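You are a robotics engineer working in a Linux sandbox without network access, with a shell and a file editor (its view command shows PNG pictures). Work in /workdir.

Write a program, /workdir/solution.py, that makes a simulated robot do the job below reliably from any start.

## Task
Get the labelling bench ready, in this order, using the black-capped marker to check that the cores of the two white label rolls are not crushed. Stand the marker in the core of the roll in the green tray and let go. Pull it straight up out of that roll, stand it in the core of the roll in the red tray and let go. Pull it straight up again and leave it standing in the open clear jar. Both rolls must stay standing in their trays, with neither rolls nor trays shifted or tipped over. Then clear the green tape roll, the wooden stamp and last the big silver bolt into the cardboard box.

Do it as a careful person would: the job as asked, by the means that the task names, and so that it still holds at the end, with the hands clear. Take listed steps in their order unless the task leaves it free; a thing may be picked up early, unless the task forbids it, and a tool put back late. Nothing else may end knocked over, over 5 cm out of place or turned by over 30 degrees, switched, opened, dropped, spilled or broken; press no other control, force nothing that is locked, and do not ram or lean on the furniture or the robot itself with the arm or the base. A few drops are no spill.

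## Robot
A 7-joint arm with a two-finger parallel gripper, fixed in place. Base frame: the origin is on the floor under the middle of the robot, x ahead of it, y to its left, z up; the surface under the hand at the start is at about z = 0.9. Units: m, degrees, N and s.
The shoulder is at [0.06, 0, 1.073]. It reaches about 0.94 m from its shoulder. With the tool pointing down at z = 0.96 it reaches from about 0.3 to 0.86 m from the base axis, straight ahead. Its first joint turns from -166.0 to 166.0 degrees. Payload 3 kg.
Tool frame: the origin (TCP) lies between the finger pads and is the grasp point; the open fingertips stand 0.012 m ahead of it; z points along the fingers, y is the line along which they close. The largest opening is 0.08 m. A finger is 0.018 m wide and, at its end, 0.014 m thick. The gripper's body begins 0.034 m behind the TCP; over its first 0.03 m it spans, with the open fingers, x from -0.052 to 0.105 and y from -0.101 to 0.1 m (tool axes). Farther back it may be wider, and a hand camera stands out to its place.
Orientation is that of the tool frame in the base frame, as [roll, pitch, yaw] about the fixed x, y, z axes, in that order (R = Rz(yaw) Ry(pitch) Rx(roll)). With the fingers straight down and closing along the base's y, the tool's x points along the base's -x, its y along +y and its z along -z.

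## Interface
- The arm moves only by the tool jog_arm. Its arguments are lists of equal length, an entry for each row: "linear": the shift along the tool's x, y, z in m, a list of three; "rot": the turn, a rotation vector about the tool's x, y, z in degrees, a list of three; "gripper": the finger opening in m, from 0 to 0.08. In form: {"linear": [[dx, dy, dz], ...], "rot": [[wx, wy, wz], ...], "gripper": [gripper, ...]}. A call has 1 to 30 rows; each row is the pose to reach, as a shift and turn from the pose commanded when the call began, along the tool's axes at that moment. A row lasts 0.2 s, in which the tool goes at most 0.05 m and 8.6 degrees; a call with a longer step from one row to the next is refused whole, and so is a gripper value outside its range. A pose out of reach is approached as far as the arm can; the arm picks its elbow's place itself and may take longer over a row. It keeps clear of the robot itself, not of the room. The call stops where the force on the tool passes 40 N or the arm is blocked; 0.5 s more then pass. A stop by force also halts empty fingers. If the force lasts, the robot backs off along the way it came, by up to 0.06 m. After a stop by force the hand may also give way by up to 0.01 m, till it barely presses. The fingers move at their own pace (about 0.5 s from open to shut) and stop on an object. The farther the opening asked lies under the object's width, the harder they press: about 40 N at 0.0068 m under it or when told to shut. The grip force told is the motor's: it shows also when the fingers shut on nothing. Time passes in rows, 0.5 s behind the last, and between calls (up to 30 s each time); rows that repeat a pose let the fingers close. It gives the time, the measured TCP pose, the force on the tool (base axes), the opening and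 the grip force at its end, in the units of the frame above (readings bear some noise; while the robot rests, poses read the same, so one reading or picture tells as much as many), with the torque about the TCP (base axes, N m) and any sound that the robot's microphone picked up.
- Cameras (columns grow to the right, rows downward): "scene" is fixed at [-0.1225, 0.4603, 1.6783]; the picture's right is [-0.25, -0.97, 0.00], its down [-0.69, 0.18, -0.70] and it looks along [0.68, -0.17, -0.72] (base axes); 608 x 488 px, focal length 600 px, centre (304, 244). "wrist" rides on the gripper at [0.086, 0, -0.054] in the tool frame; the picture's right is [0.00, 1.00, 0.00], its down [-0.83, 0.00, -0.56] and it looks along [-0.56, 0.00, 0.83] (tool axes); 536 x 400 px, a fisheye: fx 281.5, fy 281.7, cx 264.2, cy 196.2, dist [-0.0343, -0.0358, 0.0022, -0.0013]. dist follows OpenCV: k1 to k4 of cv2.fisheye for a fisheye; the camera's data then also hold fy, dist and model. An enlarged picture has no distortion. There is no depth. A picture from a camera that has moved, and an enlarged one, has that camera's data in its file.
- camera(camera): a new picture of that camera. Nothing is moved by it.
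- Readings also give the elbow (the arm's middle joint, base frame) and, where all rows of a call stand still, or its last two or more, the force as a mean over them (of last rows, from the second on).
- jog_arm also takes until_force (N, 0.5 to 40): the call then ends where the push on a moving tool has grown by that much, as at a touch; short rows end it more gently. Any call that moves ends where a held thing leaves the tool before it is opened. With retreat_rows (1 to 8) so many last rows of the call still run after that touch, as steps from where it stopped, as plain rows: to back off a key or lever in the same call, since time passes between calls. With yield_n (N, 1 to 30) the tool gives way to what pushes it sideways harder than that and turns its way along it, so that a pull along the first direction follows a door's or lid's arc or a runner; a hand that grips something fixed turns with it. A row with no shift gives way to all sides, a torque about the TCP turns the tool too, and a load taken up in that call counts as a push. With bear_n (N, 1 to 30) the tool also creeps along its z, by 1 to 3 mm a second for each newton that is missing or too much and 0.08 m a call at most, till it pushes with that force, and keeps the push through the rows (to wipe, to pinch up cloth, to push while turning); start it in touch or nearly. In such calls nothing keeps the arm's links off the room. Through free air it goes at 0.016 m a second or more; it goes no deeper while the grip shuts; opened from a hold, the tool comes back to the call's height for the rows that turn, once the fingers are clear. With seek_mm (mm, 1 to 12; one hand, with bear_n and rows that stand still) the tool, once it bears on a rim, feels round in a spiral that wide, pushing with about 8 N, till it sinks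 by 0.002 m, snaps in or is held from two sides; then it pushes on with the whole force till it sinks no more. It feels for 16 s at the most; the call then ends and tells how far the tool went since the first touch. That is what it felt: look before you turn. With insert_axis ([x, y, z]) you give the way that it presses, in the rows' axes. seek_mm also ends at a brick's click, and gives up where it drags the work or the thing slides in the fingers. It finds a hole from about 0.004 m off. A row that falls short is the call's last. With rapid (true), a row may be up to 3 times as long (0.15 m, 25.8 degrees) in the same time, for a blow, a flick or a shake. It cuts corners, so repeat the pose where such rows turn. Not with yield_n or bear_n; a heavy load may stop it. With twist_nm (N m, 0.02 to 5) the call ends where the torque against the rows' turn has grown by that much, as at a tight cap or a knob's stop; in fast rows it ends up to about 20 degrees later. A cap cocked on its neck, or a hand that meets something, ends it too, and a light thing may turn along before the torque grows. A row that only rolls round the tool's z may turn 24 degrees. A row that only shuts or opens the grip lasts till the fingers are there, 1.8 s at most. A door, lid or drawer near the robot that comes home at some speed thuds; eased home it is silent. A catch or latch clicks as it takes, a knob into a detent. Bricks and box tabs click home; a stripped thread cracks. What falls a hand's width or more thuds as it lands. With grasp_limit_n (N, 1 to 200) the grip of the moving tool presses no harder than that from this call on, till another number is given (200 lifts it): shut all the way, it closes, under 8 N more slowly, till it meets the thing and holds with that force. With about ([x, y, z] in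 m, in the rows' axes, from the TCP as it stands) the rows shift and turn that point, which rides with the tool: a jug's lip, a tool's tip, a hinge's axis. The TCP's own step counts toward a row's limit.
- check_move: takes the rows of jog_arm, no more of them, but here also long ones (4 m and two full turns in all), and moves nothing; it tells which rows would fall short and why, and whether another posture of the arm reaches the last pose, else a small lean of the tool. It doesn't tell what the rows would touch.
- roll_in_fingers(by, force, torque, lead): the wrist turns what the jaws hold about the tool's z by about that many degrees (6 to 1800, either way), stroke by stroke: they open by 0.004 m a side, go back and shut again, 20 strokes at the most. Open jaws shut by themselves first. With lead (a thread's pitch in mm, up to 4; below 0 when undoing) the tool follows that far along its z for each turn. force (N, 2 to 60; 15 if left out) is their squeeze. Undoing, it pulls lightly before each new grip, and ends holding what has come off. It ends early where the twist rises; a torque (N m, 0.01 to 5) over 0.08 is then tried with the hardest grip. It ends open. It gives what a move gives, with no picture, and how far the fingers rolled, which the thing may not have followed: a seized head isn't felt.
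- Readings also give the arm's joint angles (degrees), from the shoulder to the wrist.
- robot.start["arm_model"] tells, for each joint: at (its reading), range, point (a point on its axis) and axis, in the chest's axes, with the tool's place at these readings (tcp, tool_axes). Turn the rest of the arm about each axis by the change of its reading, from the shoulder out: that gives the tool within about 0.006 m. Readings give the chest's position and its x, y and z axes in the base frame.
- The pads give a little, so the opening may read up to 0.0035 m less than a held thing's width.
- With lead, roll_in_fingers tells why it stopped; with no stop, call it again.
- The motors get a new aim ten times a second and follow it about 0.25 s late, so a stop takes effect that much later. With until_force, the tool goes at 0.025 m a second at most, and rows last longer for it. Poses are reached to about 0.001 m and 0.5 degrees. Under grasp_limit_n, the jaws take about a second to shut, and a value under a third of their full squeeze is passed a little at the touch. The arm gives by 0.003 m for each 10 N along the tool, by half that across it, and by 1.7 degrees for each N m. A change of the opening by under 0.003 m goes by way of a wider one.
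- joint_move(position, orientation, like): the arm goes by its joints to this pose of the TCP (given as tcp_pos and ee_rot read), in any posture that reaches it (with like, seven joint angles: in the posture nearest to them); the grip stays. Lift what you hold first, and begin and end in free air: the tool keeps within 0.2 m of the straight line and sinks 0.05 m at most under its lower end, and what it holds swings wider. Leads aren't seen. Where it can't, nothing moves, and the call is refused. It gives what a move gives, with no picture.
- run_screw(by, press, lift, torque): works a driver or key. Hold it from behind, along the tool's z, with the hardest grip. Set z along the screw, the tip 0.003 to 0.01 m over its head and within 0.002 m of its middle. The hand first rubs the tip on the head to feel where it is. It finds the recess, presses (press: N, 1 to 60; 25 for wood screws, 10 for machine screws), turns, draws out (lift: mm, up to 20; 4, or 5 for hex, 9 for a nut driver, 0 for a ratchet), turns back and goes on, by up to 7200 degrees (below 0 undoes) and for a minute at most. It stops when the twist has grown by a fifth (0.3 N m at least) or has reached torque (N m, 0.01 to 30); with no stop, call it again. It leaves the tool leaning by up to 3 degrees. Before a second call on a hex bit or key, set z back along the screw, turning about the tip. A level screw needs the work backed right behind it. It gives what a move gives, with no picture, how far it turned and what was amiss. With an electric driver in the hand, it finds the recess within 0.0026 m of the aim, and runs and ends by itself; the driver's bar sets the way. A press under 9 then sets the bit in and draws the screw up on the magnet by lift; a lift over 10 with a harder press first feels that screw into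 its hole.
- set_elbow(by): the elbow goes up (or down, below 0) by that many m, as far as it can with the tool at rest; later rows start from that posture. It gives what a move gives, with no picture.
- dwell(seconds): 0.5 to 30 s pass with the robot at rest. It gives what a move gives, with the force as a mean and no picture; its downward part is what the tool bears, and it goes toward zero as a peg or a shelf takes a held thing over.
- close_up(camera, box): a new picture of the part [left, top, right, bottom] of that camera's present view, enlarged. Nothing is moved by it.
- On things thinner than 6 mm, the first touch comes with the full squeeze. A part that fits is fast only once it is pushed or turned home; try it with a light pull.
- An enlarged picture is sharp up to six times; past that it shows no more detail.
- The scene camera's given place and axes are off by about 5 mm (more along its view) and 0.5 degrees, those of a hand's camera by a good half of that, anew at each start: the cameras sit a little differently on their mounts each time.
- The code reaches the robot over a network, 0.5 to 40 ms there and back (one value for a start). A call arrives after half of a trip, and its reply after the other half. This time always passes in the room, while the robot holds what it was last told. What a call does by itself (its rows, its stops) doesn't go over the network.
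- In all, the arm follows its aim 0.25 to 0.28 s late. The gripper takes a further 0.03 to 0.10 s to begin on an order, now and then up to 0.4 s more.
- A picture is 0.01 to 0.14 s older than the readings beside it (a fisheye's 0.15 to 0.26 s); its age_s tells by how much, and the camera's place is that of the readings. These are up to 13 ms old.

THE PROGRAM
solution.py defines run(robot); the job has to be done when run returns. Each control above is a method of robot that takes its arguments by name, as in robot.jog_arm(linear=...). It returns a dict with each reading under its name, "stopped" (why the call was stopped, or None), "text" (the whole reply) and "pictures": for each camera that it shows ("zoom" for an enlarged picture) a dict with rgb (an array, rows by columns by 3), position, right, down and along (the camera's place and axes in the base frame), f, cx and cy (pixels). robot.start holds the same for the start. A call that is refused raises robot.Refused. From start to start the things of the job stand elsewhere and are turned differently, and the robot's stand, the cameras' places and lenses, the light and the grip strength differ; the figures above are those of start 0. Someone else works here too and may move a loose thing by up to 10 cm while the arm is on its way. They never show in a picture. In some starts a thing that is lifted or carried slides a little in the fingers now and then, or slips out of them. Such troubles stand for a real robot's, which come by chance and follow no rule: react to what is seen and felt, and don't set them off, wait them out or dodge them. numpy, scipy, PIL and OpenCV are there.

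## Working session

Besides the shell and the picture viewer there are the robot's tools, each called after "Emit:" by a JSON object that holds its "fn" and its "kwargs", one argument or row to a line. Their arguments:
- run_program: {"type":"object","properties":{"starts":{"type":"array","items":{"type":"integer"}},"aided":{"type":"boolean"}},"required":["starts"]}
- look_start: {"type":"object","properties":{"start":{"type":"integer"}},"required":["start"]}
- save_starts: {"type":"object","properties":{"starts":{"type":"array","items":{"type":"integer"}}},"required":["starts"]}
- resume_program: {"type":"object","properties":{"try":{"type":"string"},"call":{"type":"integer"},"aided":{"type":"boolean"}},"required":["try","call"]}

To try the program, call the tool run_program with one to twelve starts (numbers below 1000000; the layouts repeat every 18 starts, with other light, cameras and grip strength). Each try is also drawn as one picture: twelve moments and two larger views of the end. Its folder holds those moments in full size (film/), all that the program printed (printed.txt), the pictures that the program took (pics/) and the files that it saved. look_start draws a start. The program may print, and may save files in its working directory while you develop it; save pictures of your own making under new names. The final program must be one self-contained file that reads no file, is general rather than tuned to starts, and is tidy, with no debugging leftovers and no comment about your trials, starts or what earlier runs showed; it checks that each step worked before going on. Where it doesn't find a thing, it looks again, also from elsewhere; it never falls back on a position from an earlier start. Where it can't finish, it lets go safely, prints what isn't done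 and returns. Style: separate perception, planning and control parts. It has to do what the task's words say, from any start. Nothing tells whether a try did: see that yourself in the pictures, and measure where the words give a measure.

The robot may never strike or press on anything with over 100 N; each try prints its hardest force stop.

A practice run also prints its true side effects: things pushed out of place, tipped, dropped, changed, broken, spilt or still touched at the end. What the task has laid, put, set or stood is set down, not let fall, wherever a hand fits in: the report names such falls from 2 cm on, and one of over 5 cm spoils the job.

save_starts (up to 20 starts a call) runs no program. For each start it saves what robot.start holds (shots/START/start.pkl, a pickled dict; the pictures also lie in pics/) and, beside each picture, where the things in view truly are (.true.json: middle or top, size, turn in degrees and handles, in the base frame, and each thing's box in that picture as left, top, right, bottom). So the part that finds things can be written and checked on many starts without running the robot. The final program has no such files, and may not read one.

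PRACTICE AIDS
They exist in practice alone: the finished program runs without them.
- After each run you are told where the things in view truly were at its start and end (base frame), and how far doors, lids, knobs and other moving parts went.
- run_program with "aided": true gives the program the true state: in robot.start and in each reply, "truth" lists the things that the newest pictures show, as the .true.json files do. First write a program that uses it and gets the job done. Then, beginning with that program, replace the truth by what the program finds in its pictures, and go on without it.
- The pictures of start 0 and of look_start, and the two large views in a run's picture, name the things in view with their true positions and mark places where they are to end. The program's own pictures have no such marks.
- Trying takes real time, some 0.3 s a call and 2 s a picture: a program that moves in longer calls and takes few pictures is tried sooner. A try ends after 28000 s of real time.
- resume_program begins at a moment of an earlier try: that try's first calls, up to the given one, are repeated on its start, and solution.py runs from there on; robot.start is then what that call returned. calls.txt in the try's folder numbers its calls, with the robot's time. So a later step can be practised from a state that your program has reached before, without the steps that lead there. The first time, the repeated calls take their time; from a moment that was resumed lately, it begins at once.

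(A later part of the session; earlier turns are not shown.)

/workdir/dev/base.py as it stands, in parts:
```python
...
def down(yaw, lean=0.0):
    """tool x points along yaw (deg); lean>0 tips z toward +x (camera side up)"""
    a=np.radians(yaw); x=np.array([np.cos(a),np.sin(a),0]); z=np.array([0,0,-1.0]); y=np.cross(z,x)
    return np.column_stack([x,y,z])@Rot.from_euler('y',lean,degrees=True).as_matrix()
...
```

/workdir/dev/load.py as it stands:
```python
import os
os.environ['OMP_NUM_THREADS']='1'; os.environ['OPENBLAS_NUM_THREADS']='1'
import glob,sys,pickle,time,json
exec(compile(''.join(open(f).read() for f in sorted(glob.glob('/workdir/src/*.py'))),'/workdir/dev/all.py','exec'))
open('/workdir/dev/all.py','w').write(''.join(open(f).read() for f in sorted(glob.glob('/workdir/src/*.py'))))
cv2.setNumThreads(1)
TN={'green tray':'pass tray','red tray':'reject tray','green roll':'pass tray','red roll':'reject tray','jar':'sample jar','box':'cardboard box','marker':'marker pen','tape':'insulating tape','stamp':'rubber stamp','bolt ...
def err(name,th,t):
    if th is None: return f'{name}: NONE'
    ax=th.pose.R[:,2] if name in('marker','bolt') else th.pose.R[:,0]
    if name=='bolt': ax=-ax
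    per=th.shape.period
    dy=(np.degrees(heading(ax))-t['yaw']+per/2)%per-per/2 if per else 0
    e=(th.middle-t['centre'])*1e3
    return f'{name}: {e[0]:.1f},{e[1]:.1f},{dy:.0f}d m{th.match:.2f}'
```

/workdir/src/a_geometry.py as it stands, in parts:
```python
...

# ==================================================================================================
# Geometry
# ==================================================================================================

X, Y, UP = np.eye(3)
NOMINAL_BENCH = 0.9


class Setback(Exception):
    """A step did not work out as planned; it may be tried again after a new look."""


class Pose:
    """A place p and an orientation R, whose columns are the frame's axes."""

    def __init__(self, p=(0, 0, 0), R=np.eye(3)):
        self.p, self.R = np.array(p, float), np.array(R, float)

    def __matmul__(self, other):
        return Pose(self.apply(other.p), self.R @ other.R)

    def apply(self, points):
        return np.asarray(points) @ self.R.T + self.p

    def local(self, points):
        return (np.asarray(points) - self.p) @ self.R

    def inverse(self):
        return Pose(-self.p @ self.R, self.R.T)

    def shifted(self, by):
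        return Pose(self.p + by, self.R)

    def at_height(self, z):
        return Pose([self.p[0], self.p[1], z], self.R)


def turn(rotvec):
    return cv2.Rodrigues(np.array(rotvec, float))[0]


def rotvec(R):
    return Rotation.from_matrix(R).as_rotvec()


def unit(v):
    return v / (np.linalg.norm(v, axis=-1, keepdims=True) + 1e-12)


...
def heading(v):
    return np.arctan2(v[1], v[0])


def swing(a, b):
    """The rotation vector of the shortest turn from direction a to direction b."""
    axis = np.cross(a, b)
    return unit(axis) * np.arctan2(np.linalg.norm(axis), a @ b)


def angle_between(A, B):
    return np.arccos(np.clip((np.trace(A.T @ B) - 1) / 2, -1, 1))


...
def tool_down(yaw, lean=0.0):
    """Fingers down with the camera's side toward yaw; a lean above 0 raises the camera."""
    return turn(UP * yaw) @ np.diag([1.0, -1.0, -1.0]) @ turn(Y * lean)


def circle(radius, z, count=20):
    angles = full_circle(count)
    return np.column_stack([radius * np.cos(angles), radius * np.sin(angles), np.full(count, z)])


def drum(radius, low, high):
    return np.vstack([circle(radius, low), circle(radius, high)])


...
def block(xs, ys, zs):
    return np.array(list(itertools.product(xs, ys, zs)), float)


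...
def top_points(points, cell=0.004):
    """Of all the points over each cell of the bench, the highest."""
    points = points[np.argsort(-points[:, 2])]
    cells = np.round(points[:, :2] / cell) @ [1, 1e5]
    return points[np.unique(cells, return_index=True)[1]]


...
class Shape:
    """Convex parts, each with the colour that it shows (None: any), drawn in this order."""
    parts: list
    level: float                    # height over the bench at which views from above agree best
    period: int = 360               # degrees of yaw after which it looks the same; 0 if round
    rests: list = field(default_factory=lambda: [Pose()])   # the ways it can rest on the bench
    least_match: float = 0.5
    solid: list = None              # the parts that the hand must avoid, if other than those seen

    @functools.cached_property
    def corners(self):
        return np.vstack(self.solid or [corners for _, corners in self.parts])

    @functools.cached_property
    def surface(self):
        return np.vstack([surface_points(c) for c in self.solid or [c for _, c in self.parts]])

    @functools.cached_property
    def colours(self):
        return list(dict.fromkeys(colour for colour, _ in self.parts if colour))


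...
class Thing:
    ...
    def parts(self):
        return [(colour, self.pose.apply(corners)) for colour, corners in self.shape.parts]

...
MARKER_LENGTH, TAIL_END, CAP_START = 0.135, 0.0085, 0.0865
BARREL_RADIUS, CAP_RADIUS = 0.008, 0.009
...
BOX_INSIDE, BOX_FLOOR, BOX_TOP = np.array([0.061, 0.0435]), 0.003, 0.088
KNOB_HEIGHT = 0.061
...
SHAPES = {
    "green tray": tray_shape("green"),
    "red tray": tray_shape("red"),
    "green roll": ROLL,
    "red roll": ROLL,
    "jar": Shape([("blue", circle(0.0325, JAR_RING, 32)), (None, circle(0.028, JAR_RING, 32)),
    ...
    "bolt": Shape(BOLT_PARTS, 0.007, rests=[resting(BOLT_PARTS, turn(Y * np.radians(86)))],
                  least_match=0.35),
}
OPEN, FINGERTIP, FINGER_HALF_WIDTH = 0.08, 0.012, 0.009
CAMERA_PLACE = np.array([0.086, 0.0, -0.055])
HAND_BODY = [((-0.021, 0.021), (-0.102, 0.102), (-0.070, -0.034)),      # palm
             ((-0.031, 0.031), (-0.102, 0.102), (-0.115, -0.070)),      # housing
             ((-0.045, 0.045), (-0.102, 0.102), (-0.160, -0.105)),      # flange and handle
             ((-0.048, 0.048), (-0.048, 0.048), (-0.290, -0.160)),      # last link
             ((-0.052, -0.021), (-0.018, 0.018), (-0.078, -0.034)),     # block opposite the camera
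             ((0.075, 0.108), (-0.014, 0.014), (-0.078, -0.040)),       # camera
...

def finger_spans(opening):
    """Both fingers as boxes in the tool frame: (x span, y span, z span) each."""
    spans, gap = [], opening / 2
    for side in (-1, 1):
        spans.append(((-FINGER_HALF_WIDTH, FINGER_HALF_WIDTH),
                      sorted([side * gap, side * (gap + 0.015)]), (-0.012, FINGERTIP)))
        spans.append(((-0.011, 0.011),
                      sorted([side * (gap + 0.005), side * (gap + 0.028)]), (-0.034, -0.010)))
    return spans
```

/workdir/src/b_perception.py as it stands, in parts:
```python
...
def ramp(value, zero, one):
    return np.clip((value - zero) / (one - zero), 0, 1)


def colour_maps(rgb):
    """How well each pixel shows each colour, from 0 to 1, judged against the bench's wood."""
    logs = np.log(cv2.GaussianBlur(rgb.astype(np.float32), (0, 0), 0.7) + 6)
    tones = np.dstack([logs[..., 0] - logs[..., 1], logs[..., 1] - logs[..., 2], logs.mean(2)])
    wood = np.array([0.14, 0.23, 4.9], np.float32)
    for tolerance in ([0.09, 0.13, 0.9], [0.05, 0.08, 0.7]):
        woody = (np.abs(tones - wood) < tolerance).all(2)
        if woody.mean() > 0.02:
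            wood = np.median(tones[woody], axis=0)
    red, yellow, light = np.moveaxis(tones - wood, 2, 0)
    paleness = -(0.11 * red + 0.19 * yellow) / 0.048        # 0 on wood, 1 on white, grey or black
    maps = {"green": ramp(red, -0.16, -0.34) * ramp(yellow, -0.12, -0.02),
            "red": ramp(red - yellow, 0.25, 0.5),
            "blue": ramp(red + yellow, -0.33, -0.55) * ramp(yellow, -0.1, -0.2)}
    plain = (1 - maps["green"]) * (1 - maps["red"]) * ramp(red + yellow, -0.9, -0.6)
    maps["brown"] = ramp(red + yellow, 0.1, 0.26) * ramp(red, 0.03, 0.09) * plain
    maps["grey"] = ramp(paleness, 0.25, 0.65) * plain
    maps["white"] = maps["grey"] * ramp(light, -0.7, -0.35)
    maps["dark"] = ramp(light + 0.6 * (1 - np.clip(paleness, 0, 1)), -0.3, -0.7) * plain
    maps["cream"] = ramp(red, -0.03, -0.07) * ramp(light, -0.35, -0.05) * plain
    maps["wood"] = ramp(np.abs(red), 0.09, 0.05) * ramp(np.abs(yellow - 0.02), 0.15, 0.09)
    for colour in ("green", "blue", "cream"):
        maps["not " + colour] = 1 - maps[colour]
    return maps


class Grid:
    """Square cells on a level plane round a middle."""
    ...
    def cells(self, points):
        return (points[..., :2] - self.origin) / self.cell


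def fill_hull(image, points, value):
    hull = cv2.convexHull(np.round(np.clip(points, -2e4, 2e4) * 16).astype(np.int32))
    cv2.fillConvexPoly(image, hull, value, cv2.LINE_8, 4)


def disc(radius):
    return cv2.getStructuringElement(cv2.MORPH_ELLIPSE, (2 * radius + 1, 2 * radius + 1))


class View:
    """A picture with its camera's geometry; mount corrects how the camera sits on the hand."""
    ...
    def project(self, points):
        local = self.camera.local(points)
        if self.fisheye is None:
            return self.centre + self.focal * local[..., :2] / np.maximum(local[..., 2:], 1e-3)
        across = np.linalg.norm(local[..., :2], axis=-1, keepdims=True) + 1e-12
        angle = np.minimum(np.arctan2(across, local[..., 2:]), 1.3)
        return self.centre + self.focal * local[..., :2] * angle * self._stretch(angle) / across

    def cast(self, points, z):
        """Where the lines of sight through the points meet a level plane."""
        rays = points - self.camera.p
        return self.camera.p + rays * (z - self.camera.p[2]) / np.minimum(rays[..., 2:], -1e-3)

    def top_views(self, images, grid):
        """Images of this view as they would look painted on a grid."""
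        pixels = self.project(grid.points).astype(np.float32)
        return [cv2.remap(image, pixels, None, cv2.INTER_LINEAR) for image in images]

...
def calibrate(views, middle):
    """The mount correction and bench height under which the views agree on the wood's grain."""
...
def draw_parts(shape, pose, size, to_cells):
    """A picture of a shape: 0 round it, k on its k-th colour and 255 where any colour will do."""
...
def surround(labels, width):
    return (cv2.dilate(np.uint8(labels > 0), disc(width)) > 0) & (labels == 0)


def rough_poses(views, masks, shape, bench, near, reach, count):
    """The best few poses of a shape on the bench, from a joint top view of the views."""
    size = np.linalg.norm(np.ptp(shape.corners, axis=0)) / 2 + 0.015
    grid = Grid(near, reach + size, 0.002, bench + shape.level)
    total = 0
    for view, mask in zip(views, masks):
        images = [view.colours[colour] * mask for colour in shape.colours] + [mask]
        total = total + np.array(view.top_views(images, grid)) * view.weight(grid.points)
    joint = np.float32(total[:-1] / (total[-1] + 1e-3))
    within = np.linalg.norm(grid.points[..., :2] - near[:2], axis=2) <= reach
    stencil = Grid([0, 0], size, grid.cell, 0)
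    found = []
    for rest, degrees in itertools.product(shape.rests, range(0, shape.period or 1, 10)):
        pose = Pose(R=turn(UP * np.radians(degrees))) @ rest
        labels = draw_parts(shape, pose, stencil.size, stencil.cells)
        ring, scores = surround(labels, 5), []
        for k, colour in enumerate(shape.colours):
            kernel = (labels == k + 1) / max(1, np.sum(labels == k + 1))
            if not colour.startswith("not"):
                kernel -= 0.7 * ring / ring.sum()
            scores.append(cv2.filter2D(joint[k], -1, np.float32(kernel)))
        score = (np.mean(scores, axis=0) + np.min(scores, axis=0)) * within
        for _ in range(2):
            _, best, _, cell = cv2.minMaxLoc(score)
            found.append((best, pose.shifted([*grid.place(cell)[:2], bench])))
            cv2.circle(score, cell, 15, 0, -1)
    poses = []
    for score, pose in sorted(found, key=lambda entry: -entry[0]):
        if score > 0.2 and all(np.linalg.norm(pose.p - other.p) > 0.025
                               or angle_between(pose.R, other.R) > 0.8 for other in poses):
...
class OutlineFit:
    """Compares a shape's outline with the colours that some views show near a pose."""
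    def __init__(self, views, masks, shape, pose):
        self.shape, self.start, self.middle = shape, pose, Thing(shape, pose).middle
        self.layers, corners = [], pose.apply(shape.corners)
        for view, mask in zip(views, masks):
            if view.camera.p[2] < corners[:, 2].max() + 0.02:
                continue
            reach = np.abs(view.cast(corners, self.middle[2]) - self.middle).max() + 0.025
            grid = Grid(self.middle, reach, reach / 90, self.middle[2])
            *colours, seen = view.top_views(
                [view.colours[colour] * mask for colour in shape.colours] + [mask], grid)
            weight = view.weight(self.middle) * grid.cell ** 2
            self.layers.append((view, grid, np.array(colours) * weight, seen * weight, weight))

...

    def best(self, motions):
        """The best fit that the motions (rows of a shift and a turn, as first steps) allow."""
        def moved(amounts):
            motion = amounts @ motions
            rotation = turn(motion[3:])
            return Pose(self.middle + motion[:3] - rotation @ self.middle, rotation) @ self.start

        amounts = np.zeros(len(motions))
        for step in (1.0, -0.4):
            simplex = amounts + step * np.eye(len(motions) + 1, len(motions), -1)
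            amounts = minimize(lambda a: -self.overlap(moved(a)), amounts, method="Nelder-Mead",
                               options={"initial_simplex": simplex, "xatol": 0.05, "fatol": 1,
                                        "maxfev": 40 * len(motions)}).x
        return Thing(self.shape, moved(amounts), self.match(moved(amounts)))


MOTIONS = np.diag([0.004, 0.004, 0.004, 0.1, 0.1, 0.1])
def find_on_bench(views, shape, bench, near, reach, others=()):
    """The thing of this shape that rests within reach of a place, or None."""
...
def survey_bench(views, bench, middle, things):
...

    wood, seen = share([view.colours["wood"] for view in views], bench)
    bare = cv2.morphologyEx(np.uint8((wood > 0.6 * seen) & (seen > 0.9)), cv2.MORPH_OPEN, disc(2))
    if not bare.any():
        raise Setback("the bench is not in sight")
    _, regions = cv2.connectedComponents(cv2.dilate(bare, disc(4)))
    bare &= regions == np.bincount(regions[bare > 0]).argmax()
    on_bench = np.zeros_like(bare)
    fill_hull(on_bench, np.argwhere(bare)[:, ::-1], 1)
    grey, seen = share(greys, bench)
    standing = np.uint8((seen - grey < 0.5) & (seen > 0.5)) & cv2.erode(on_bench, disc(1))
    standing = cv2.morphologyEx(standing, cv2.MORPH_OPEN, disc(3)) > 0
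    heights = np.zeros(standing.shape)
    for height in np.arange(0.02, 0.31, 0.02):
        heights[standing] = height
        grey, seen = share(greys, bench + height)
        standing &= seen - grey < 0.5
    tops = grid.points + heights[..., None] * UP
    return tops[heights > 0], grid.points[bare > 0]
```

View /workdir/pics/a.png

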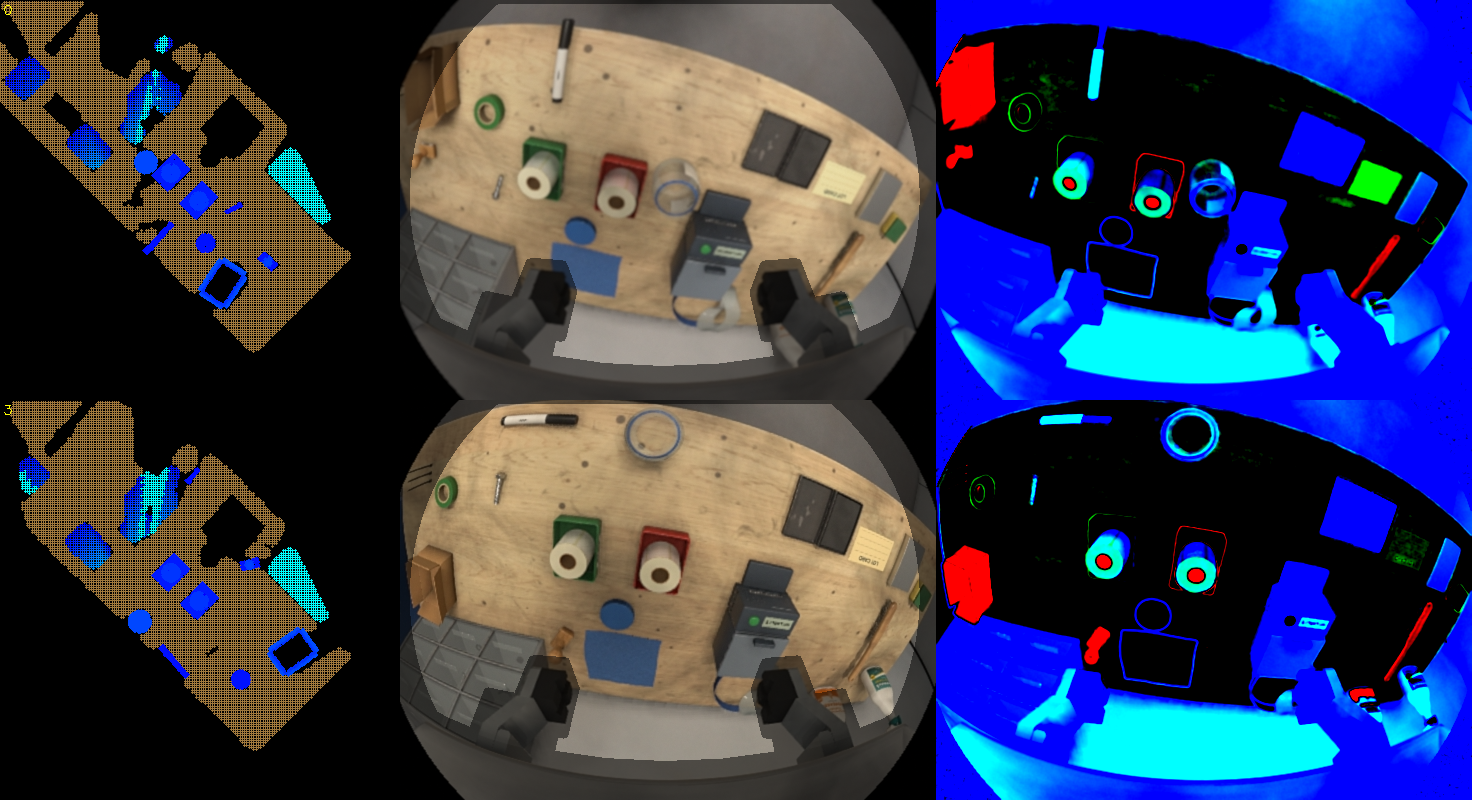

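```bash
cd /workdir; python3 - <<'EOF'
import re
p='src/a_geometry.py'; s=open(p).read()
old=s[s.index("def finger_spans"):]
s=s.replace(old,'''def finger_spans(opening):
    """Both fingers as boxes in the tool frame: (x span, y span, z span) each."""
    sections = ((FINGER_HALF_WIDTH, 0.016, (0.0, FINGERTIP)), (0.010, 0.021, (-0.014, 0.0)),
                (0.011, 0.026, (-0.034, -0.014)))
    return [((-half, half), sorted([side * opening / 2, side * (opening / 2 + thickness)]), zs)
            for half, thickness, zs in sections for side in (-1, 1)]


''')
s=s.replace('''    solid: list = None              # the parts that the hand must avoid, if other than those seen
''','''    solid: list = None              # the parts that the hand must avoid, if other than those seen
    on_wood: bool = False           # told from look-alikes by having bare bench round it
''')
s=s.replace("least_match=0.35),","least_match=0.3, on_wood=True),")
open(p,'w').write(s)
p='src/b_perception.py'; s=open(p).read()
s=s.replace('''    fill_hull(on_bench, np.argwhere(bare)[:, ::-1], 1)
''','''    fill_hull(on_bench, cv2.boxPoints(cv2.minAreaRect(cv2.findNonZero(bare))), 1)
''').replace("cv2.erode(on_bench, disc(1))","cv2.erode(on_bench, disc(2))")
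s=s.replace('''    for colour in ("green", "blue", "cream"):
''','''    maps["clutter"] = 1 - np.maximum(maps["wood"], maps["brown"])
    for colour in ("green", "blue", "cream"):
''')
s=s.replace('''def rough_poses(''','''def colour_layers(view, mask, shape, grid):
    """On a grid: the shape's colours, then what should not be round each, then what is seen."""
    def unwanted(colour):
        if colour.startswith("not"):
            return 0 * mask
        return view.colours["clutter" if shape.on_wood else colour]
    images = [view.colours[c] for c in shape.colours] + [unwanted(c) for c in shape.colours]
    return np.array(view.top_views([image * mask for image in images] + [mask], grid))


def rough_poses(''')
s=s.replace('''    total = 0
    for view, mask in zip(views, masks):
        images = [view.colours[colour] * mask for colour in shape.colours] + [mask]
        total = total + np.array(view.top_views(images, grid)) * view.weight(grid.points)
    joint = np.float32(total[:-1] / (total[-1] + 1e-3))
''','''    total = sum(colour_layers(view, mask, shape, grid) * view.weight(grid.points)
                for view, mask in zip(views, masks))
    wanted, unwanted = np.split(np.float32(total[:-1] / (total[-1] + 1e-3)), 2)
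''')
s=s.replace('''        ring, scores = surround(labels, 5), []
        for k, colour in enumerate(shape.colours):
            kernel = (labels == k + 1) / max(1, np.sum(labels == k + 1))
            if not colour.startswith("not"):
                kernel -= 0.7 * ring / ring.sum()
            scores.append(cv2.filter2D(joint[k], -1, np.float32(kernel)))
''','''        scores = [mean_under(wanted[k], labels == k + 1)
                  - 0.7 * mean_under(unwanted[k], surround(labels, 5)) for k in range(len(wanted))]
''')
s=s.replace('''def colour_layers(''','''def mean_under(image, stencil):
    return cv2.filter2D(image, -1, np.float32(stencil / max(1, stencil.sum())))


def colour_layers(''')
old=s[s.index("            *colours, seen = view.top_views("):s.index("    def best(self, motions)")]
s=s.replace(old,'''            images = colour_layers(view, mask, shape, grid)
            self.layers.append((view, grid, view.weight(self.middle) * grid.cell ** 2,
                                *np.split(images[:-1], 2), images[-1]))

    def _drawn(self, pose):
        for view, grid, *rest in self.layers:
            yield draw_parts(self.shape, pose, grid.size,
                             lambda points: grid.cells(view.cast(points, grid.z))), grid, *rest

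    def overlap(self, pose):
        """The area that shows its right colour, less the area that does not."""
        return sum(weight * np.sum((2 * image - seen)[labels == k + 1])
                   for labels, _, weight, wanted, _, seen in self._drawn(pose)
                   for k, image in enumerate(wanted))

    def match(self, pose):
        """Near 1 if each part shows its colour and the surround does not; None if out of sight."""
        sums = np.zeros((len(self.shape.colours), 4))
        least_hidden = np.ones(len(sums))
        for labels, grid, weight, wanted, unwanted, seen in self._drawn(pose):
            ring = surround(labels, max(2, round(0.008 / grid.cell)))
            for k in range(len(sums)):
                part = labels == k + 1
                sums[k] += weight * np.array([wanted[k][part].sum(), seen[part].sum(),
                                              unwanted[k][ring].sum(), seen[ring].sum()])
                least_hidden[k] = min(least_hidden[k], 1 - seen[part].sum() / max(1, part.sum()))
        if least_hidden.max() > 0.55:
            return None
        return np.min(sums[:, 0] / sums[:, 1] - 0.7 * sums[:, 2] / (sums[:, 3] + 1e-12))

''')
s=s.replace("self.match(moved(amounts)))","self.match(moved(amounts)) or 0.0)")
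s+='''# ==================================================================================================
# Perception: the marker in the fingers and in its holders
# ==================================================================================================

def marker_edges(pose, eye):
    """Points on the marker's visible edges, and for each a direction that crosses its edge."""
    axis = pose.R[:, 2]
    offset = eye - pose.p - (eye - pose.p) @ axis * axis
    front = unit(offset)
    side = np.cross(axis, front)
    points, tangents, signs = [], [], []
    cosine = BARREL_RADIUS / np.linalg.norm(offset)
    for hand, s in itertools.product((-1, 1), np.linspace(TAIL_END + 0.003, CAP_START - 0.003, 14)):
        rim = cosine * front + hand * np.sqrt(1 - cosine ** 2) * side
        points.append(pose.p + s * axis + BARREL_RADIUS * rim)
        tangents.append(axis)
        signs.append(0)
    for (s, radius, sign), angle in itertools.product(
            ((TAIL_END, BARREL_RADIUS, 1), (CAP_START, CAP_RADIUS, -1)), np.linspace(-0.8, 0.8, 9)):
        points.append(pose.p + s * axis + radius * (np.cos(angle) * front + np.sin(angle) * side))
        tangents.append(np.cos(angle) * side - np.sin(angle) * front)
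        signs.append(sign)
    return np.array(points), np.array(tangents), np.array(signs)


def snap_to_edges(view, image, pose, reach):
    """Where the picture shows the marker's edges: pixels, normals and each edge's strength."""
    points, tangents, signs = marker_edges(pose, view.camera.p)
    pixels = view.project(points)
    normals = unit(view.project(points + 1e-4 * tangents) - pixels) @ [[0, 1], [-1, 0]]
    toward_cap = view.project(points + 1e-4 * pose.R[:, 2]) - pixels
    normals[(signs != 0) & (np.sum(normals * toward_cap, axis=1) < 0)] *= -1
    steps = np.arange(-reach, reach + 0.1, 0.25)
    samples = (pixels[:, None] + steps[:, None] * normals[:, None])[..., ::-1].transpose(2, 0, 1)
    slopes = np.gradient([map_coordinates(channel, samples, order=1, mode="nearest")
                          for channel in image], 0.25, axis=2)
    strength = np.where(signs[:, None] == 0, np.linalg.norm(slopes, axis=0),
                        np.maximum(signs[:, None] * slopes.sum(0), 0))
    strength *= map_coordinates(view.clear, samples, order=0) * np.exp(-0.3 * (steps / reach) ** 2)
    near_peak = np.maximum(strength - 0.7 * strength.max(1, keepdims=True), 0)
    near_peak *= np.abs(steps - steps[strength.argmax(1), None]) < 2
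    shifts = near_peak @ steps / (near_peak.sum(1) + 1e-9)
    return pixels + shifts[:, None] * normals, normals, ramp(strength.max(1), 2, 8)


def fit_marker(view, guess):
    """The held marker's pose near a guess, and the share of its edges that the picture bears out."""
    image = np.moveaxis(cv2.GaussianBlur(view.rgb.astype(np.float32), (0, 0), 0.8), 2, 0)
    tool = view.tool
    held = tool.inverse() @ guess
    expected_slip = np.array([0.01, 0.002, 0.01, 0.04, 0.3, 0.04])

    def slipped(x):
        return tool @ Pose(x[:3], turn(x[3:])) @ held

    def misses(x):
        points = marker_edges(slipped(x), view.camera.p)[0]
        return np.sum((view.project(points) - edges) * normals, axis=1)

    x = np.zeros(6)
    for reach in (16, 8, 4, 3):
        edges, normals, trust = snap_to_edges(view, image, slipped(x), reach)
        x = least_squares(lambda x: np.append(trust * misses(x) * 6 / reach, x / expected_slip), x,
                          loss="cauchy", x_scale=expected_slip, max_nfev=15).x
    borne_out = (np.abs(misses(x)) < 1) & (trust > 0.5)
    signs = marker_edges(guess, view.camera.p)[2]
    return slipped(x), np.mean([borne_out[signs == sign].mean() for sign in (-1, 0, 1)])


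def find_held_marker(view, held):
    """Where the marker sits in the tool frame, starting from where it sat; None if not seen."""
    fits = []
    for pivot, slide in itertools.product((0, -0.2, 0.2, -0.4, 0.4), (0, -0.008, 0.008)):
        guess = view.tool @ Pose(R=turn(Y * pivot)) @ held @ Pose(UP * slide)
        fits.append(fit_marker(view, guess))
        if fits[-1][1] > 0.85:
            break
    pose, share = max(fits, key=lambda fit: fit[1])
    return view.tool.inverse() @ pose if share > 0.5 else None


def find_standing_marker(view, foot, rim, most_lean):
    """The marker standing on a foot point in a holder of some rim height, or None."""
    shape = SHAPES["marker"]
    showing = Shape([("white", drum(BARREL_RADIUS, min(rim, 0.06) + 0.006, CAP_START)),
                     shape.parts[2]], 0)
    pivot = foot + UP * rim * 0.45
    fit = OutlineFit([view], [view.clear], showing, Pose(foot))

    def leaning(tilt):
        rotation = turn([*tilt, 0])
        return Pose(pivot + rotation @ (foot - pivot), rotation)

    tilts = [np.zeros(2)] + [lean * np.array([np.cos(a), np.sin(a)]) for a in full_circle(12)
                             for lean in np.arange(most_lean, 0, -0.07)]
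    tilt = max(tilts, key=lambda tilt: fit.overlap(leaning(tilt)))
    found = OutlineFit([view], [view.clear], showing, leaning(tilt)).best(MOTIONS[[0, 1, 3, 4]] / 2)
    return Thing(shape, found.pose, found.match) if found.match > 0.3 else None


'''
open(p,'w').write(s)
EOF
cat > src/c_planning.py <<'EOF'
# ==================================================================================================
# Planning: the arm's reach and the room that it needs
# ==================================================================================================

class Kinematics:
    """The arm's joints, as robot.start describes them."""

    def __init__(self, start):
        model = start["arm_model"]
        chest = Pose(start["chest position"], np.transpose(start["chest axes"]))
        self.home = np.radians(model["at"])
        self.low, self.high = np.radians(np.add(model["range"], [10, -10])).T
        self.low[3] = np.radians(46)        # straighter than this, the elbow has no reach in hand
        self.points = chest.apply(model["point"])
        self.axes = unit(np.array(model["axis"])) @ chest.R.T
        self.tool = chest @ Pose(model["tcp"], np.transpose(model["tool_axes"]))
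        self.shoulder = self.points[0]

    def forward(self, joints):
        """The tool's pose, and a point and the direction of each joint's axis."""
        moved, points, axes = Pose(), [], []
        for point, axis, angle in zip(self.points, self.axes, joints - self.home):
            points.append(moved.apply(point))
            axes.append(moved.R @ axis)
            rotation = turn(axis * angle)
            moved = moved @ Pose(point - rotation @ point, rotation)
        return moved @ self.tool, np.array(points), np.array(axes)

    def solve(self, target, joints, steps=30):
        """Joint angles for a pose, found from a posture near it; None if it is out of reach."""
        for _ in range(steps):
            tool, points, axes = self.forward(joints)
            miss = np.append(target.p - tool.p, 0.3 * cv2.Rodrigues(target.R @ tool.R.T)[0])
            if np.linalg.norm(miss) < 0.001:
                return joints
            jacobian = np.hstack([np.cross(axes, tool.p - points), 0.3 * axes]).T
            step = jacobian.T @ np.linalg.solve(jacobian @ jacobian.T + 4e-4 * np.eye(6), miss)
            joints = np.clip(joints + step / max(1, np.abs(step).max() / 0.4), self.low, self.high)
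        return None

    def polar(self, point):
        offset = point[:2] - self.shoulder[:2]
        return np.linalg.norm(offset), heading(offset)

    def from_polar(self, radius, azimuth, z):
        return np.append(self.shoulder[:2] + radius * np.array([np.cos(azimuth), np.sin(azimuth)]), z)

    def posture(self, target):
        """An easy, elbow-up posture for a pose; None if it is out of reach."""
        wrist = target.p - 0.207 * target.R[:, 2]
        if np.linalg.norm(wrist - self.shoulder) > 0.8:
            return None
        azimuth = self.polar(wrist)[1]
        roll = wrap(azimuth + np.pi - tool_angles(target.R)[0] + np.pi / 4) - np.pi / 4
        return self.solve(target, np.array([azimuth, 0.3, 0, 1.6, 0, 1.2, roll]))

    def link_boxes(self, joints):
        """The wrist and the forearm as boxes."""
        tool, points, axes = self.forward(joints)
        frames = [Pose(points[5], np.column_stack([np.cross(axes[5], along), axes[5], along]))
                  for along in (tool.R[:, 2], axes[4])]
        toward_hand = sorted([0, frames[0].local(tool.p)[0]])
        return (boxes_at(frames[0], [(toward_hand, (-0.055, 0.055), (-0.055, 0.055))])
                + boxes_at(frames[1], [((-0.055, 0.055), (-0.06, 0.13), (-0.38, 0.055))]))


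def tool_angles(R):
    """A tool orientation as its yaw, and the swing that then tips it from straight down."""
    tilt = swing(-UP, R[:, 2])
    return heading(turn(-tilt) @ R[:, 0]), tilt


def boxes_at(pose, spans):
    """Boxes, given by their spans in a frame, as (middle, axes, half sizes)."""
    return [(pose.apply(np.mean(span, axis=1)), pose.R, np.ptp(span, axis=1) / 2) for span in spans]


def hand_boxes(pose, opening, load=None):
    boxes = boxes_at(pose, HAND_BODY + finger_spans(opening))
    if load:
        corners = load.shape.corners
        boxes += boxes_at(pose @ load.pose, [np.column_stack([corners.min(0), corners.max(0)])])
    return boxes


class Obstacles:
    """The bench and the top points of all that stands on it; below them nothing is free."""

    def __init__(self, bench, points):
        self.bench, self.points = bench, points
        self.tree = cKDTree(points[:, :2])

    def lift_needed(self, boxes, margin, over_bench=0.0):
        """How far some boxes must rise to keep a margin; below 0 if they may sink that far."""
        middles, axes, halves = (np.array(column) for column in zip(*boxes))
        extents = np.einsum("bij,bj->bi", np.abs(axes), halves + margin)
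        depths = np.einsum("bj,bj->b", np.abs(axes[:, 2]), halves)
        lift = np.max(self.bench + over_bench - middles[:, 2] + depths)
        nearby = self.tree.query_ball_point(middles[:, :2], extents[:, :2].max(1), p=np.inf)
        for middle, R, half, near in zip(middles, axes, halves + margin, nearby):
            if near:
                local = (self.points[near] - middle) @ R
                up = np.where(np.abs(R[2]) < 1e-6, 1e-6, R[2])
                through, span = local / up, half / np.abs(up)
                enter, leave = (through - span).max(1), (through + span).min(1)
                lift = max(lift, leave[enter < leave].max(initial=-1))
        return lift

    def crowding(self, boxes, margins=(0.003, 0.006, 0.011, 0.018)):
        """0 if boxes can come down to their place with room to spare, more if tight, else inf."""
        for missing, margin in zip(range(len(margins), 0, -1), margins):
            if self.lift_needed(boxes, margin) > 0:
                return np.inf if margin == margins[0] else missing ** 2 / 3
        return 0.0


def reachable(kinematics, obstacles, pose, rise):
    """Whether the arm can take a pose, and the same pose higher up, with its links free."""
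    joints = kinematics.posture(pose)
    return (joints is not None and kinematics.solve(pose.shifted(UP * rise), joints) is not None
            and obstacles.lift_needed(kinematics.link_boxes(joints), 0.01, 0.03) <= 0)


def plan_route(kinematics, obstacles, start, joints, goal, opening, load):
    """Poses that lead from above start, over all obstacles, to above goal; None if there are none."""
    (radius, azimuth), (end_radius, end_azimuth) = kinematics.polar(start.p), kinematics.polar(goal.p)
    (yaw, tilt), (end_yaw, end_tilt) = tool_angles(start.R), tool_angles(goal.R)
    sweep, spin = wrap(end_azimuth - azimuth), wrap(end_yaw - yaw)
    spins = [spin, spin - np.copysign(2 * np.pi, spin)]
    for (inward, upright), spin in itertools.product(((0, 0), (0.08, 0.7), (0.18, 1)), spins):
        travel = abs(sweep) * max(radius, end_radius) + abs(end_radius - radius) + 2 * inward
        turning = abs(spin) + (1 + upright) * np.linalg.norm(end_tilt - tilt)
        shares = np.linspace(0, 1, 3 + int(max(travel / 0.025, turning / 0.09)))
        path = []
        for t in shares:
            bulge = np.sin(np.pi * t)
            r = radius + t * (end_radius - radius)
            place = kinematics.from_polar(max(r - inward * bulge, min(r, 0.4)), azimuth + t * sweep,
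                                          start.p[2] + t * (goal.p[2] - start.p[2]))
            tipped = turn((tilt + t * (end_tilt - tilt)) * (1 - upright * bulge))
            path.append(Pose(place, tipped @ tool_down(yaw + t * spin)))
        lifts = np.array([max(0, obstacles.lift_needed(hand_boxes(pose, opening, load), 0.015, 0.02))
                          for pose in path])
        if max(lifts[0], lifts[-1]) < 0.2 and lifts.max() < 0.12 + max(lifts[0], lifts[-1]) + inward:
            path = [pose.shifted(UP * lift) for pose, lift in zip(path, arch_over(lifts))]
            if can_follow(kinematics, obstacles, joints, path + [goal]):
                return path
    return None


def arch_over(heights):
    """The lowest arch without dips that passes over all the heights."""
    arch = heights.copy()
    for a, b in itertools.combinations(range(len(heights)), 2):
        arch[a:b + 1] = np.maximum(arch[a:b + 1], np.linspace(heights[a], heights[b], b - a + 1))
    return arch


def can_follow(kinematics, obstacles, joints, path):
    for pose in path:
        joints = kinematics.solve(pose, joints, 12)
        if joints is None or obstacles.lift_needed(kinematics.link_boxes(joints), 0.005, 0.02) > 0:
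            return False
    return True


def viewpoints(kinematics, obstacles, point, distance, yaw, opening, load, leans=(0, 12, -12, 24)):
    """Free poses from which the hand's camera sees a point, those nearest to a yaw first."""
    sight = unit(np.array([-0.42, 0.3 if load else 0.0, 0.9]))      # past a load, to one side
    choices = itertools.product(wrap(full_circle(12)), enumerate(leans), (0, 0.06, 0.12))
    for spin, (_, lean), extra in sorted(choices, key=lambda c: abs(c[0]) + c[1][0] + 15 * c[2]):
        R = tool_down(yaw + spin, np.radians(lean))
        pose = Pose(point - R @ (CAMERA_PLACE + (distance + extra) * sight), R)
        if (obstacles.lift_needed(hand_boxes(pose, opening, load), 0.02, 0.03) <= 0
                and reachable(kinematics, obstacles, pose, 0.02)):
            yield pose


# ==================================================================================================
# Planning: how to take hold of things and where to put them
# ==================================================================================================

HOVER = 0.09


@dataclass
class Choice:
    """A pose of the tool for taking or leaving something; the lower its cost, the better."""
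    pose: Pose
    opening: float
    cost: float


def feasible(kinematics, obstacles, choices, rise, load=None):
    """The choices that are free from above and within reach, best first."""
    for choice in choices:
        choice.cost += obstacles.crowding(hand_boxes(choice.pose, choice.opening, load))
    for choice in sorted(choices, key=lambda choice: choice.cost):
        if choice.cost < np.inf and reachable(kinematics, obstacles, choice.pose, rise):
            yield choice


def fingertip_drop(R, opening):
    """How far the lowest corner of the fingers lies below the TCP."""
    return np.abs(R[2]) @ [FINGER_HALF_WIDTH, opening / 2 + 0.016, FINGERTIP]


def rod_grasps(point, direction, bench, opening, leans, rolls):
    """Grasps across a lying rod at a point, with the camera toward direction.

    leans and rolls (about the rod) map degrees to costs.
    """
    across = unit(np.cross(direction, UP))
    level = np.column_stack([direction, across, np.cross(direction, across)])
    for (lean, lean_cost), (roll, roll_cost) in itertools.product(leans.items(), rolls.items()):
        rolled = level @ turn(X * np.radians(roll))
        R, away = rolled @ turn(Y * np.radians(lean)), -rolled[:, 2]
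        shift = max(0, bench + 0.0012 + fingertip_drop(R, opening) - point[2]) / away[2]
        on_pads = np.abs(away @ R) @ [FINGER_HALF_WIDTH, 0, FINGERTIP] - shift
        if on_pads > 0.0025:
            yield Choice(Pose(point + shift * away, R), opening, lean_cost + roll_cost)


def marker_grasps_to_stand(marker, bench):
    """Leaning grasps on a lying marker's cap, so that a quarter turn stands it on its tail."""
    return [choice for along, cost in ((0.116, 0), (0.124, 0.6))
            for choice in rod_grasps(marker.pose.apply(UP * along), -marker.pose.R[:, 2], bench, 0.038,
                                     {38: cost, 32: cost + 0.7, 26: cost + 2}, {0: 0, -5: 1, 5: 1})]


def marker_grasps_to_shift(marker, bench):
    """Any grasps on a lying marker, for laying it down elsewhere."""
    return [choice for along, side, opening in itertools.product(
                (0.072, 0.055, 0.04, 0.025, 0.105, 0.12), (-1, 1), (0.038, 0.028))
            for choice in rod_grasps(marker.pose.apply(UP * along), side * marker.pose.R[:, 2], bench,
                                     opening, {0: 20 * abs(along - 0.072) + (opening < 0.03),
                                               15: 2, -15: 2, 30: 3}, {0: 0, -8: 2, 8: 2})]


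def marker_grasps_from_above(marker, holder):
    """Grasps on a standing marker's cap that set it upright in its holder as they close."""
    cap = marker.pose.apply(UP * (MARKER_LENGTH - 0.014))
    choices = []
    for yaw in full_circle(24):
        R = tool_down(yaw)
        lean = (cap - holder.pose.p) @ R
        shift = lean[1] - np.clip(lean[1], -0.002, 0.002)
        choices.append(Choice(Pose(cap - shift * R[:, 1], R), 0.07, 100 * abs(lean[0])))
    return choices


LEANS = {0: 0, 10: 0.6, -10: 0.6, 19: 1.4, -19: 1.6, 28: 2.4}


def bolt_grasps(bolt, bench):
    return [choice for along, side in itertools.product((0.033, 0.022), (-1, 1))
            for choice in rod_grasps(bolt.pose.apply(UP * along), side * bolt.pose.R[:, 2], bench, 0.03,
                                     {lean: cost + (along < 0.03) for lean, cost in LEANS.items()},
                                     {0: 0, -4: 2, 4: 2})]


def tape_grasps(tape, bench):
    """Grasps on the tape's wall, with one finger in its hole."""
    choices = []
    for yaw, (lean, cost), side in itertools.product(full_circle(24), LEANS.items(), (-1, 1)):
        R = tool_down(yaw, np.radians(lean))
        place = tape.pose.apply(UP * 0.006) + side * 0.023 * R[:, 1] + UP * fingertip_drop(R, 0)
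        choices.append(Choice(Pose(place, R), 0.032, cost))
    return choices


def stamp_grasps(stamp, bench):
    """Grasps on the stamp's knob, best with the fingers closing along its base."""
    knob = stamp.pose.apply(UP * KNOB_HEIGHT)
    return [Choice(Pose(knob - 0.003 * R[:, 2], R), 0.056, cost + abs(R[:, 0] @ stamp.pose.R[:, 0]))
            for yaw, (lean, cost) in itertools.product(full_circle(24), LEANS.items())
            for R in [tool_down(yaw, np.radians(lean))]]


def marker_stands(held, foot, now):
    """Tool poses that stand the held marker upright on a foot point, nearest to now first."""
    upright = turn(swing(now.R @ held.pose.R[:, 2], UP)) @ now.R
    return [Choice(Pose(foot - R @ held.pose.p, R), 0.05, abs(spin) / 2)
            for spin in wrap(full_circle(24)) for R in [turn(UP * spin) @ upright]]


def marker_layings(held, now, bare, bench):
    """Tool poses that lay the held marker on wide bare bench, and the marker's poses there."""
    tree = cKDTree(bare[:, :2])
    lying = now @ held.pose
    flat = turn(swing(lying.R[:, 2], unit(lying.R[:, 2] * [1, 1, 0])))
    spots = bare[np.unique(np.round(bare[:, :2] / 0.04), axis=0, return_index=True)[1]]
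    for spot, spin in itertools.product(spots[np.argsort(np.linalg.norm(spots - now.p, axis=1))],
                                        wrap(full_circle(8))):
        R = turn(UP * spin) @ flat @ lying.R
        marker = Thing(held.shape, Pose(spot + UP * CAP_RADIUS - R[:, 2] * MARKER_LENGTH / 2, R))
        room = marker.pose.apply(np.outer(np.linspace(0, MARKER_LENGTH, 6), UP))[:, None] + circle(0.03, 0, 8)
        if tree.query(room[..., :2])[0].max() < 0.008:
            yield marker.pose @ held.pose.inverse(), marker


def box_placements(held, lean, most_tilt, opening, box, contents, obstacles, keep_room):
    """Tool poses that leave the held thing in the box, each as low as the hand can go."""
    body = held.pose.apply(held.shape.corners)
    middle = body.mean(0)
    spots = block(np.linspace(-0.045, 0.045, 19), np.linspace(-0.03, 0.03, 11), [0])
    others = cKDTree(box.pose.local(np.vstack([thing.top for thing in contents] + [np.zeros(3)]))[:, :2])
    outline = top_points(held.pose.apply(held.shape.surface) @ tool_down(0, lean).T, 0.008) @ tool_down(0, lean)
    choices = []
    leans = [lean] + [a for a in np.radians(list(LEANS)) if 0.05 < abs(a - lean) <= most_tilt]
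    for yaw, new_lean in itertools.product(full_circle(24), leans):
        R = tool_down(yaw, new_lean)
        spread = (body - middle) @ R.T @ box.pose.R
        to_walls = np.minimum(BOX_INSIDE - spots[:, :2] - spread[:, :2].max(0),
                              BOX_INSIDE + spots[:, :2] + spread[:, :2].min(0)).min(1)
        inside, to_walls = spots[to_walls > 0.004], to_walls[to_walls > 0.004]
        footprint = (outline - middle) @ R.T @ box.pose.R
        to_others = others.query((inside[:, None] + footprint)[..., :2])[0].min(1, initial=1)
        costs = (0.012 / np.minimum(to_walls, 0.012) + 0.024 / np.clip(to_others, 0.003, 0.008) - 4
                 + keep_room * 150 * (0.025 - np.minimum(np.abs(inside[:, 0]), 0.025)))
        for k in np.argsort(costs)[:40:4]:
            on_floor = box.pose.apply(inside[k] + UP * (BOX_FLOOR - spread[:, 2].min()))
            pose = Pose(on_floor - R @ middle, R)
            fall = max(0, obstacles.lift_needed(hand_boxes(pose, opening), 0.003))
            choices.append((Choice(pose.shifted(UP * fall), opening,
                                   costs[k] + 300 * fall + 2 * abs(new_lean - lean)), fall))
    return sorted(choices, key=lambda entry: entry[0].cost)


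EOF
cat > src/d_control.py <<'EOF'
# ==================================================================================================
# Control
# ==================================================================================================

class Arm:
    """Moves the arm and the fingers, and takes the hand camera's pictures."""

    MOST_ROWS = 30
    FULL_GRIP = 200

    def __init__(self, robot):
        self.robot, self.reading = robot, robot.start
        self.opening = OPEN

    @property
    def pose(self):
        return Pose(self.reading["tcp_pos"],
                    Rotation.from_euler("xyz", self.reading["ee_rot"], degrees=True).as_matrix())

    @property
    def joints(self):
        return np.radians(self.reading["joint angles"])

    @property
    def width(self):
        return self.reading["gripper_width"]

    def _jog(self, poses, **options):
        here = self.pose
        try:
            self.reading = self.robot.jog_arm(
                linear=[here.local(pose.p).tolist() for pose in poses],
                rot=[np.degrees(rotvec(here.R.T @ pose.R)).tolist() for pose in poses],
                gripper=[self.opening] * len(poses), **options)
        except self.robot.Refused as refusal:
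            raise Setback(f"a move was refused: {refusal}") from refusal
        return self.reading["stopped"]

    def _send(self, poses, step, **options):
        """Goes through poses in rows no longer than step; tells why it stopped early, if it did."""
        rows, last = [], self.pose
        for pose in poses:
            shift, spin = pose.p - last.p, rotvec(last.R.T @ pose.R)
            count = 1 + int(max(np.linalg.norm(shift) / step, np.linalg.norm(spin) / 0.125))
            rows += [Pose(last.p + t * shift, last.R @ turn(t * spin))
                     for t in np.arange(1, count + 1) / count]
            last = pose
        for first in range(0, len(rows), self.MOST_ROWS):
            stopped = self._jog(rows[first:first + self.MOST_ROWS], **options)
            if stopped:
                return stopped
        return None

    def follow(self, poses, step=0.04):
        stopped = self._send(poses, step)
        miss = np.linalg.norm(self.pose.p - poses[-1].p)
        if stopped or miss > 0.015 or angle_between(self.pose.R, poses[-1].R) > 0.09:
            raise Setback(f"a move fell short ({stopped or 'out of reach'})")

    def move(self, pose, step=0.04):
        self.follow([pose], step)

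    def rise(self, by, step=0.02):
        self.move(self.pose.shifted(UP * by), step)

    def settle(self, pose):
        """Goes to a pose as exactly as the arm can."""
        for _ in range(4):
            if np.linalg.norm(self.pose.p - pose.p) < 7e-4 and angle_between(self.pose.R, pose.R) < 0.005:
                return
            self.move(pose, 0.015)

    def feel(self, pose, step=0.004, force=3.0):
        """Goes slowly to a pose; True if it touched something on the way."""
        return bool(self._send([pose], step, until_force=force))

    def set_fingers(self, opening, force=FULL_GRIP):
        self.opening = opening
        self._jog([self.pose], grasp_limit_n=force)

    def grip(self):
        """Closes gently, so that the thing can settle between the pads, and then firmly."""
        self.set_fingers(0.0, 6)
        self.set_fingers(0.0)

    def look(self, mount):
        self.reading = self.robot.dwell(seconds=0.5)
        picture = self.robot.camera(camera="wrist")["pictures"]["wrist"]
        return View(picture, mount, self.pose, self.width)


EOF
python3 dev/t1.py runs/004_start0 runs/004_start3 | cut -c1-100
```

```text
1.2039320468902588 [ 0.83773473  0.1869261  -3.23655746] [ 0.25656868  0.03394207 -0.04030009] 0.899
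2.0177206993103027 [ 0.20058124 -0.28289957 -4.54809763] [ 0.14398311  0.09542706 -0.0285017 ] 0.900
green tray: -1.4,1.8,-0d m0.72 2.3 | 
red tray: 0.2,0.7,0d m0.75 1.8 | 
green roll: -0.2,-0.7,0d m0.76 0.3 | 
red roll: -0.2,-0.5,0d m0.83 0.3 | 
jar: 0.5,-0.9,0d m0.40 0.8 | jar: 0.5,-0.4,0d m0.79
box: 2.0,0.7,-1d m0.89 3.9 | box: -0.2,-0.3,-0d m0.92
marker: -0.1,-2.9,-0d m0.56 4.8 | marker: 0.5,-2.3,-0d m0.79
tape: 0.3,-0.6,0d m0.66 0.7 | tape: 0.0,0.0,0d m0.72
stamp: 0.2,-0.1,0d m0.83 1.3 | stamp: 0.1,-0.3,2d m0.86
bolt: -0.7,-2.0,1d m0.66 2.2 | bolt: 2.6,0.2,-178d m0.69
0.3902304172515869
0.8427505493164062 [ 0.8148247   0.68229352 -5.6411007 ] [ 0.20775461 -0.17596275 -0.14197367] 0.901
2.277095317840576 [ 0.48532045 -0.07866306 -6.05060188] [ 0.11772495 -0.14886721 -0.13931661] 0.9015
green tray: 2.1,0.2,-0d m0.79 2.1 | 
red tray: 0.4,0.0,-0d m0.79 1.7 | 
green roll: 0.8,-0.5,0d m0.79 0.3 | 
red roll: 0.7,-0.5,0d m0.88 0.1 | 
jar: 0.7,-0.7,0d m0.54 0.8 | jar: 0.1,-0.4,0d m0.83
box: 0.4,-0.1,1d m0.92 3.4 | box: -1.3,-1.5,0d m0.93
marker: -0.3,-1.1,-1d m0.66 5.2 | marker: 0.2,-1.9,-0d m0.71
tape: 1.8,-0.2,0d m0.72 1.0 | tape: 1.0,-0.4,0d m0.76
stamp: -0.2,-0.5,0d m0.86 1.9 | stamp: -1.0,-0.7,2d m0.87
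bolt: -431.4,305.9,106d m0.48 2.8 | bolt: 3.3,1.9,2d m0.67
0.5194499492645264
```

```bash
cd /workdir; cat > dev/t2.py <<'EOF'
from load import *
run=sys.argv[1]
d=pickle.load(open(run+'/data.pkl','rb')); T=d['T']; g=np.array(T['pass tray']['centre'])
mk=lambda k,m=Pose():View(d[k]['pic'],m,Pose(*d[k]['pose']))
m,b=calibrate([mk(k) for k in ['s0','s1','s2','s3']],g)
V=[mk(k,m) for k in ['s0','s1','s2','s3']]
s=SHAPES['bolt']; masks=[v.clear for v in V]
c=np.array(T['bolt']['centre'])
print(err('bolt',find_on_bench(V,s,b,c,0.05),T['bolt']))
rows=[]
for p in (c,c+[-0.4314,0.3059,0]):
    G=Grid(p,0.06,0.001,0.907); r=[]
    for v in V:
        a,gr=v.top_views([v.rgb[...,::-1].copy(),v.colours['grey']*v.clear],G)
        r+=[a,np.uint8(np.dstack([gr]*3)*255)]
    rows.append(np.hstack(r))
cv2.imwrite('pics/a.png',np.vstack(rows))
EOF
python3 dev/t2.py runs/004_start3
```

```text
bolt: 0.5,0.3,1d m0.67
```

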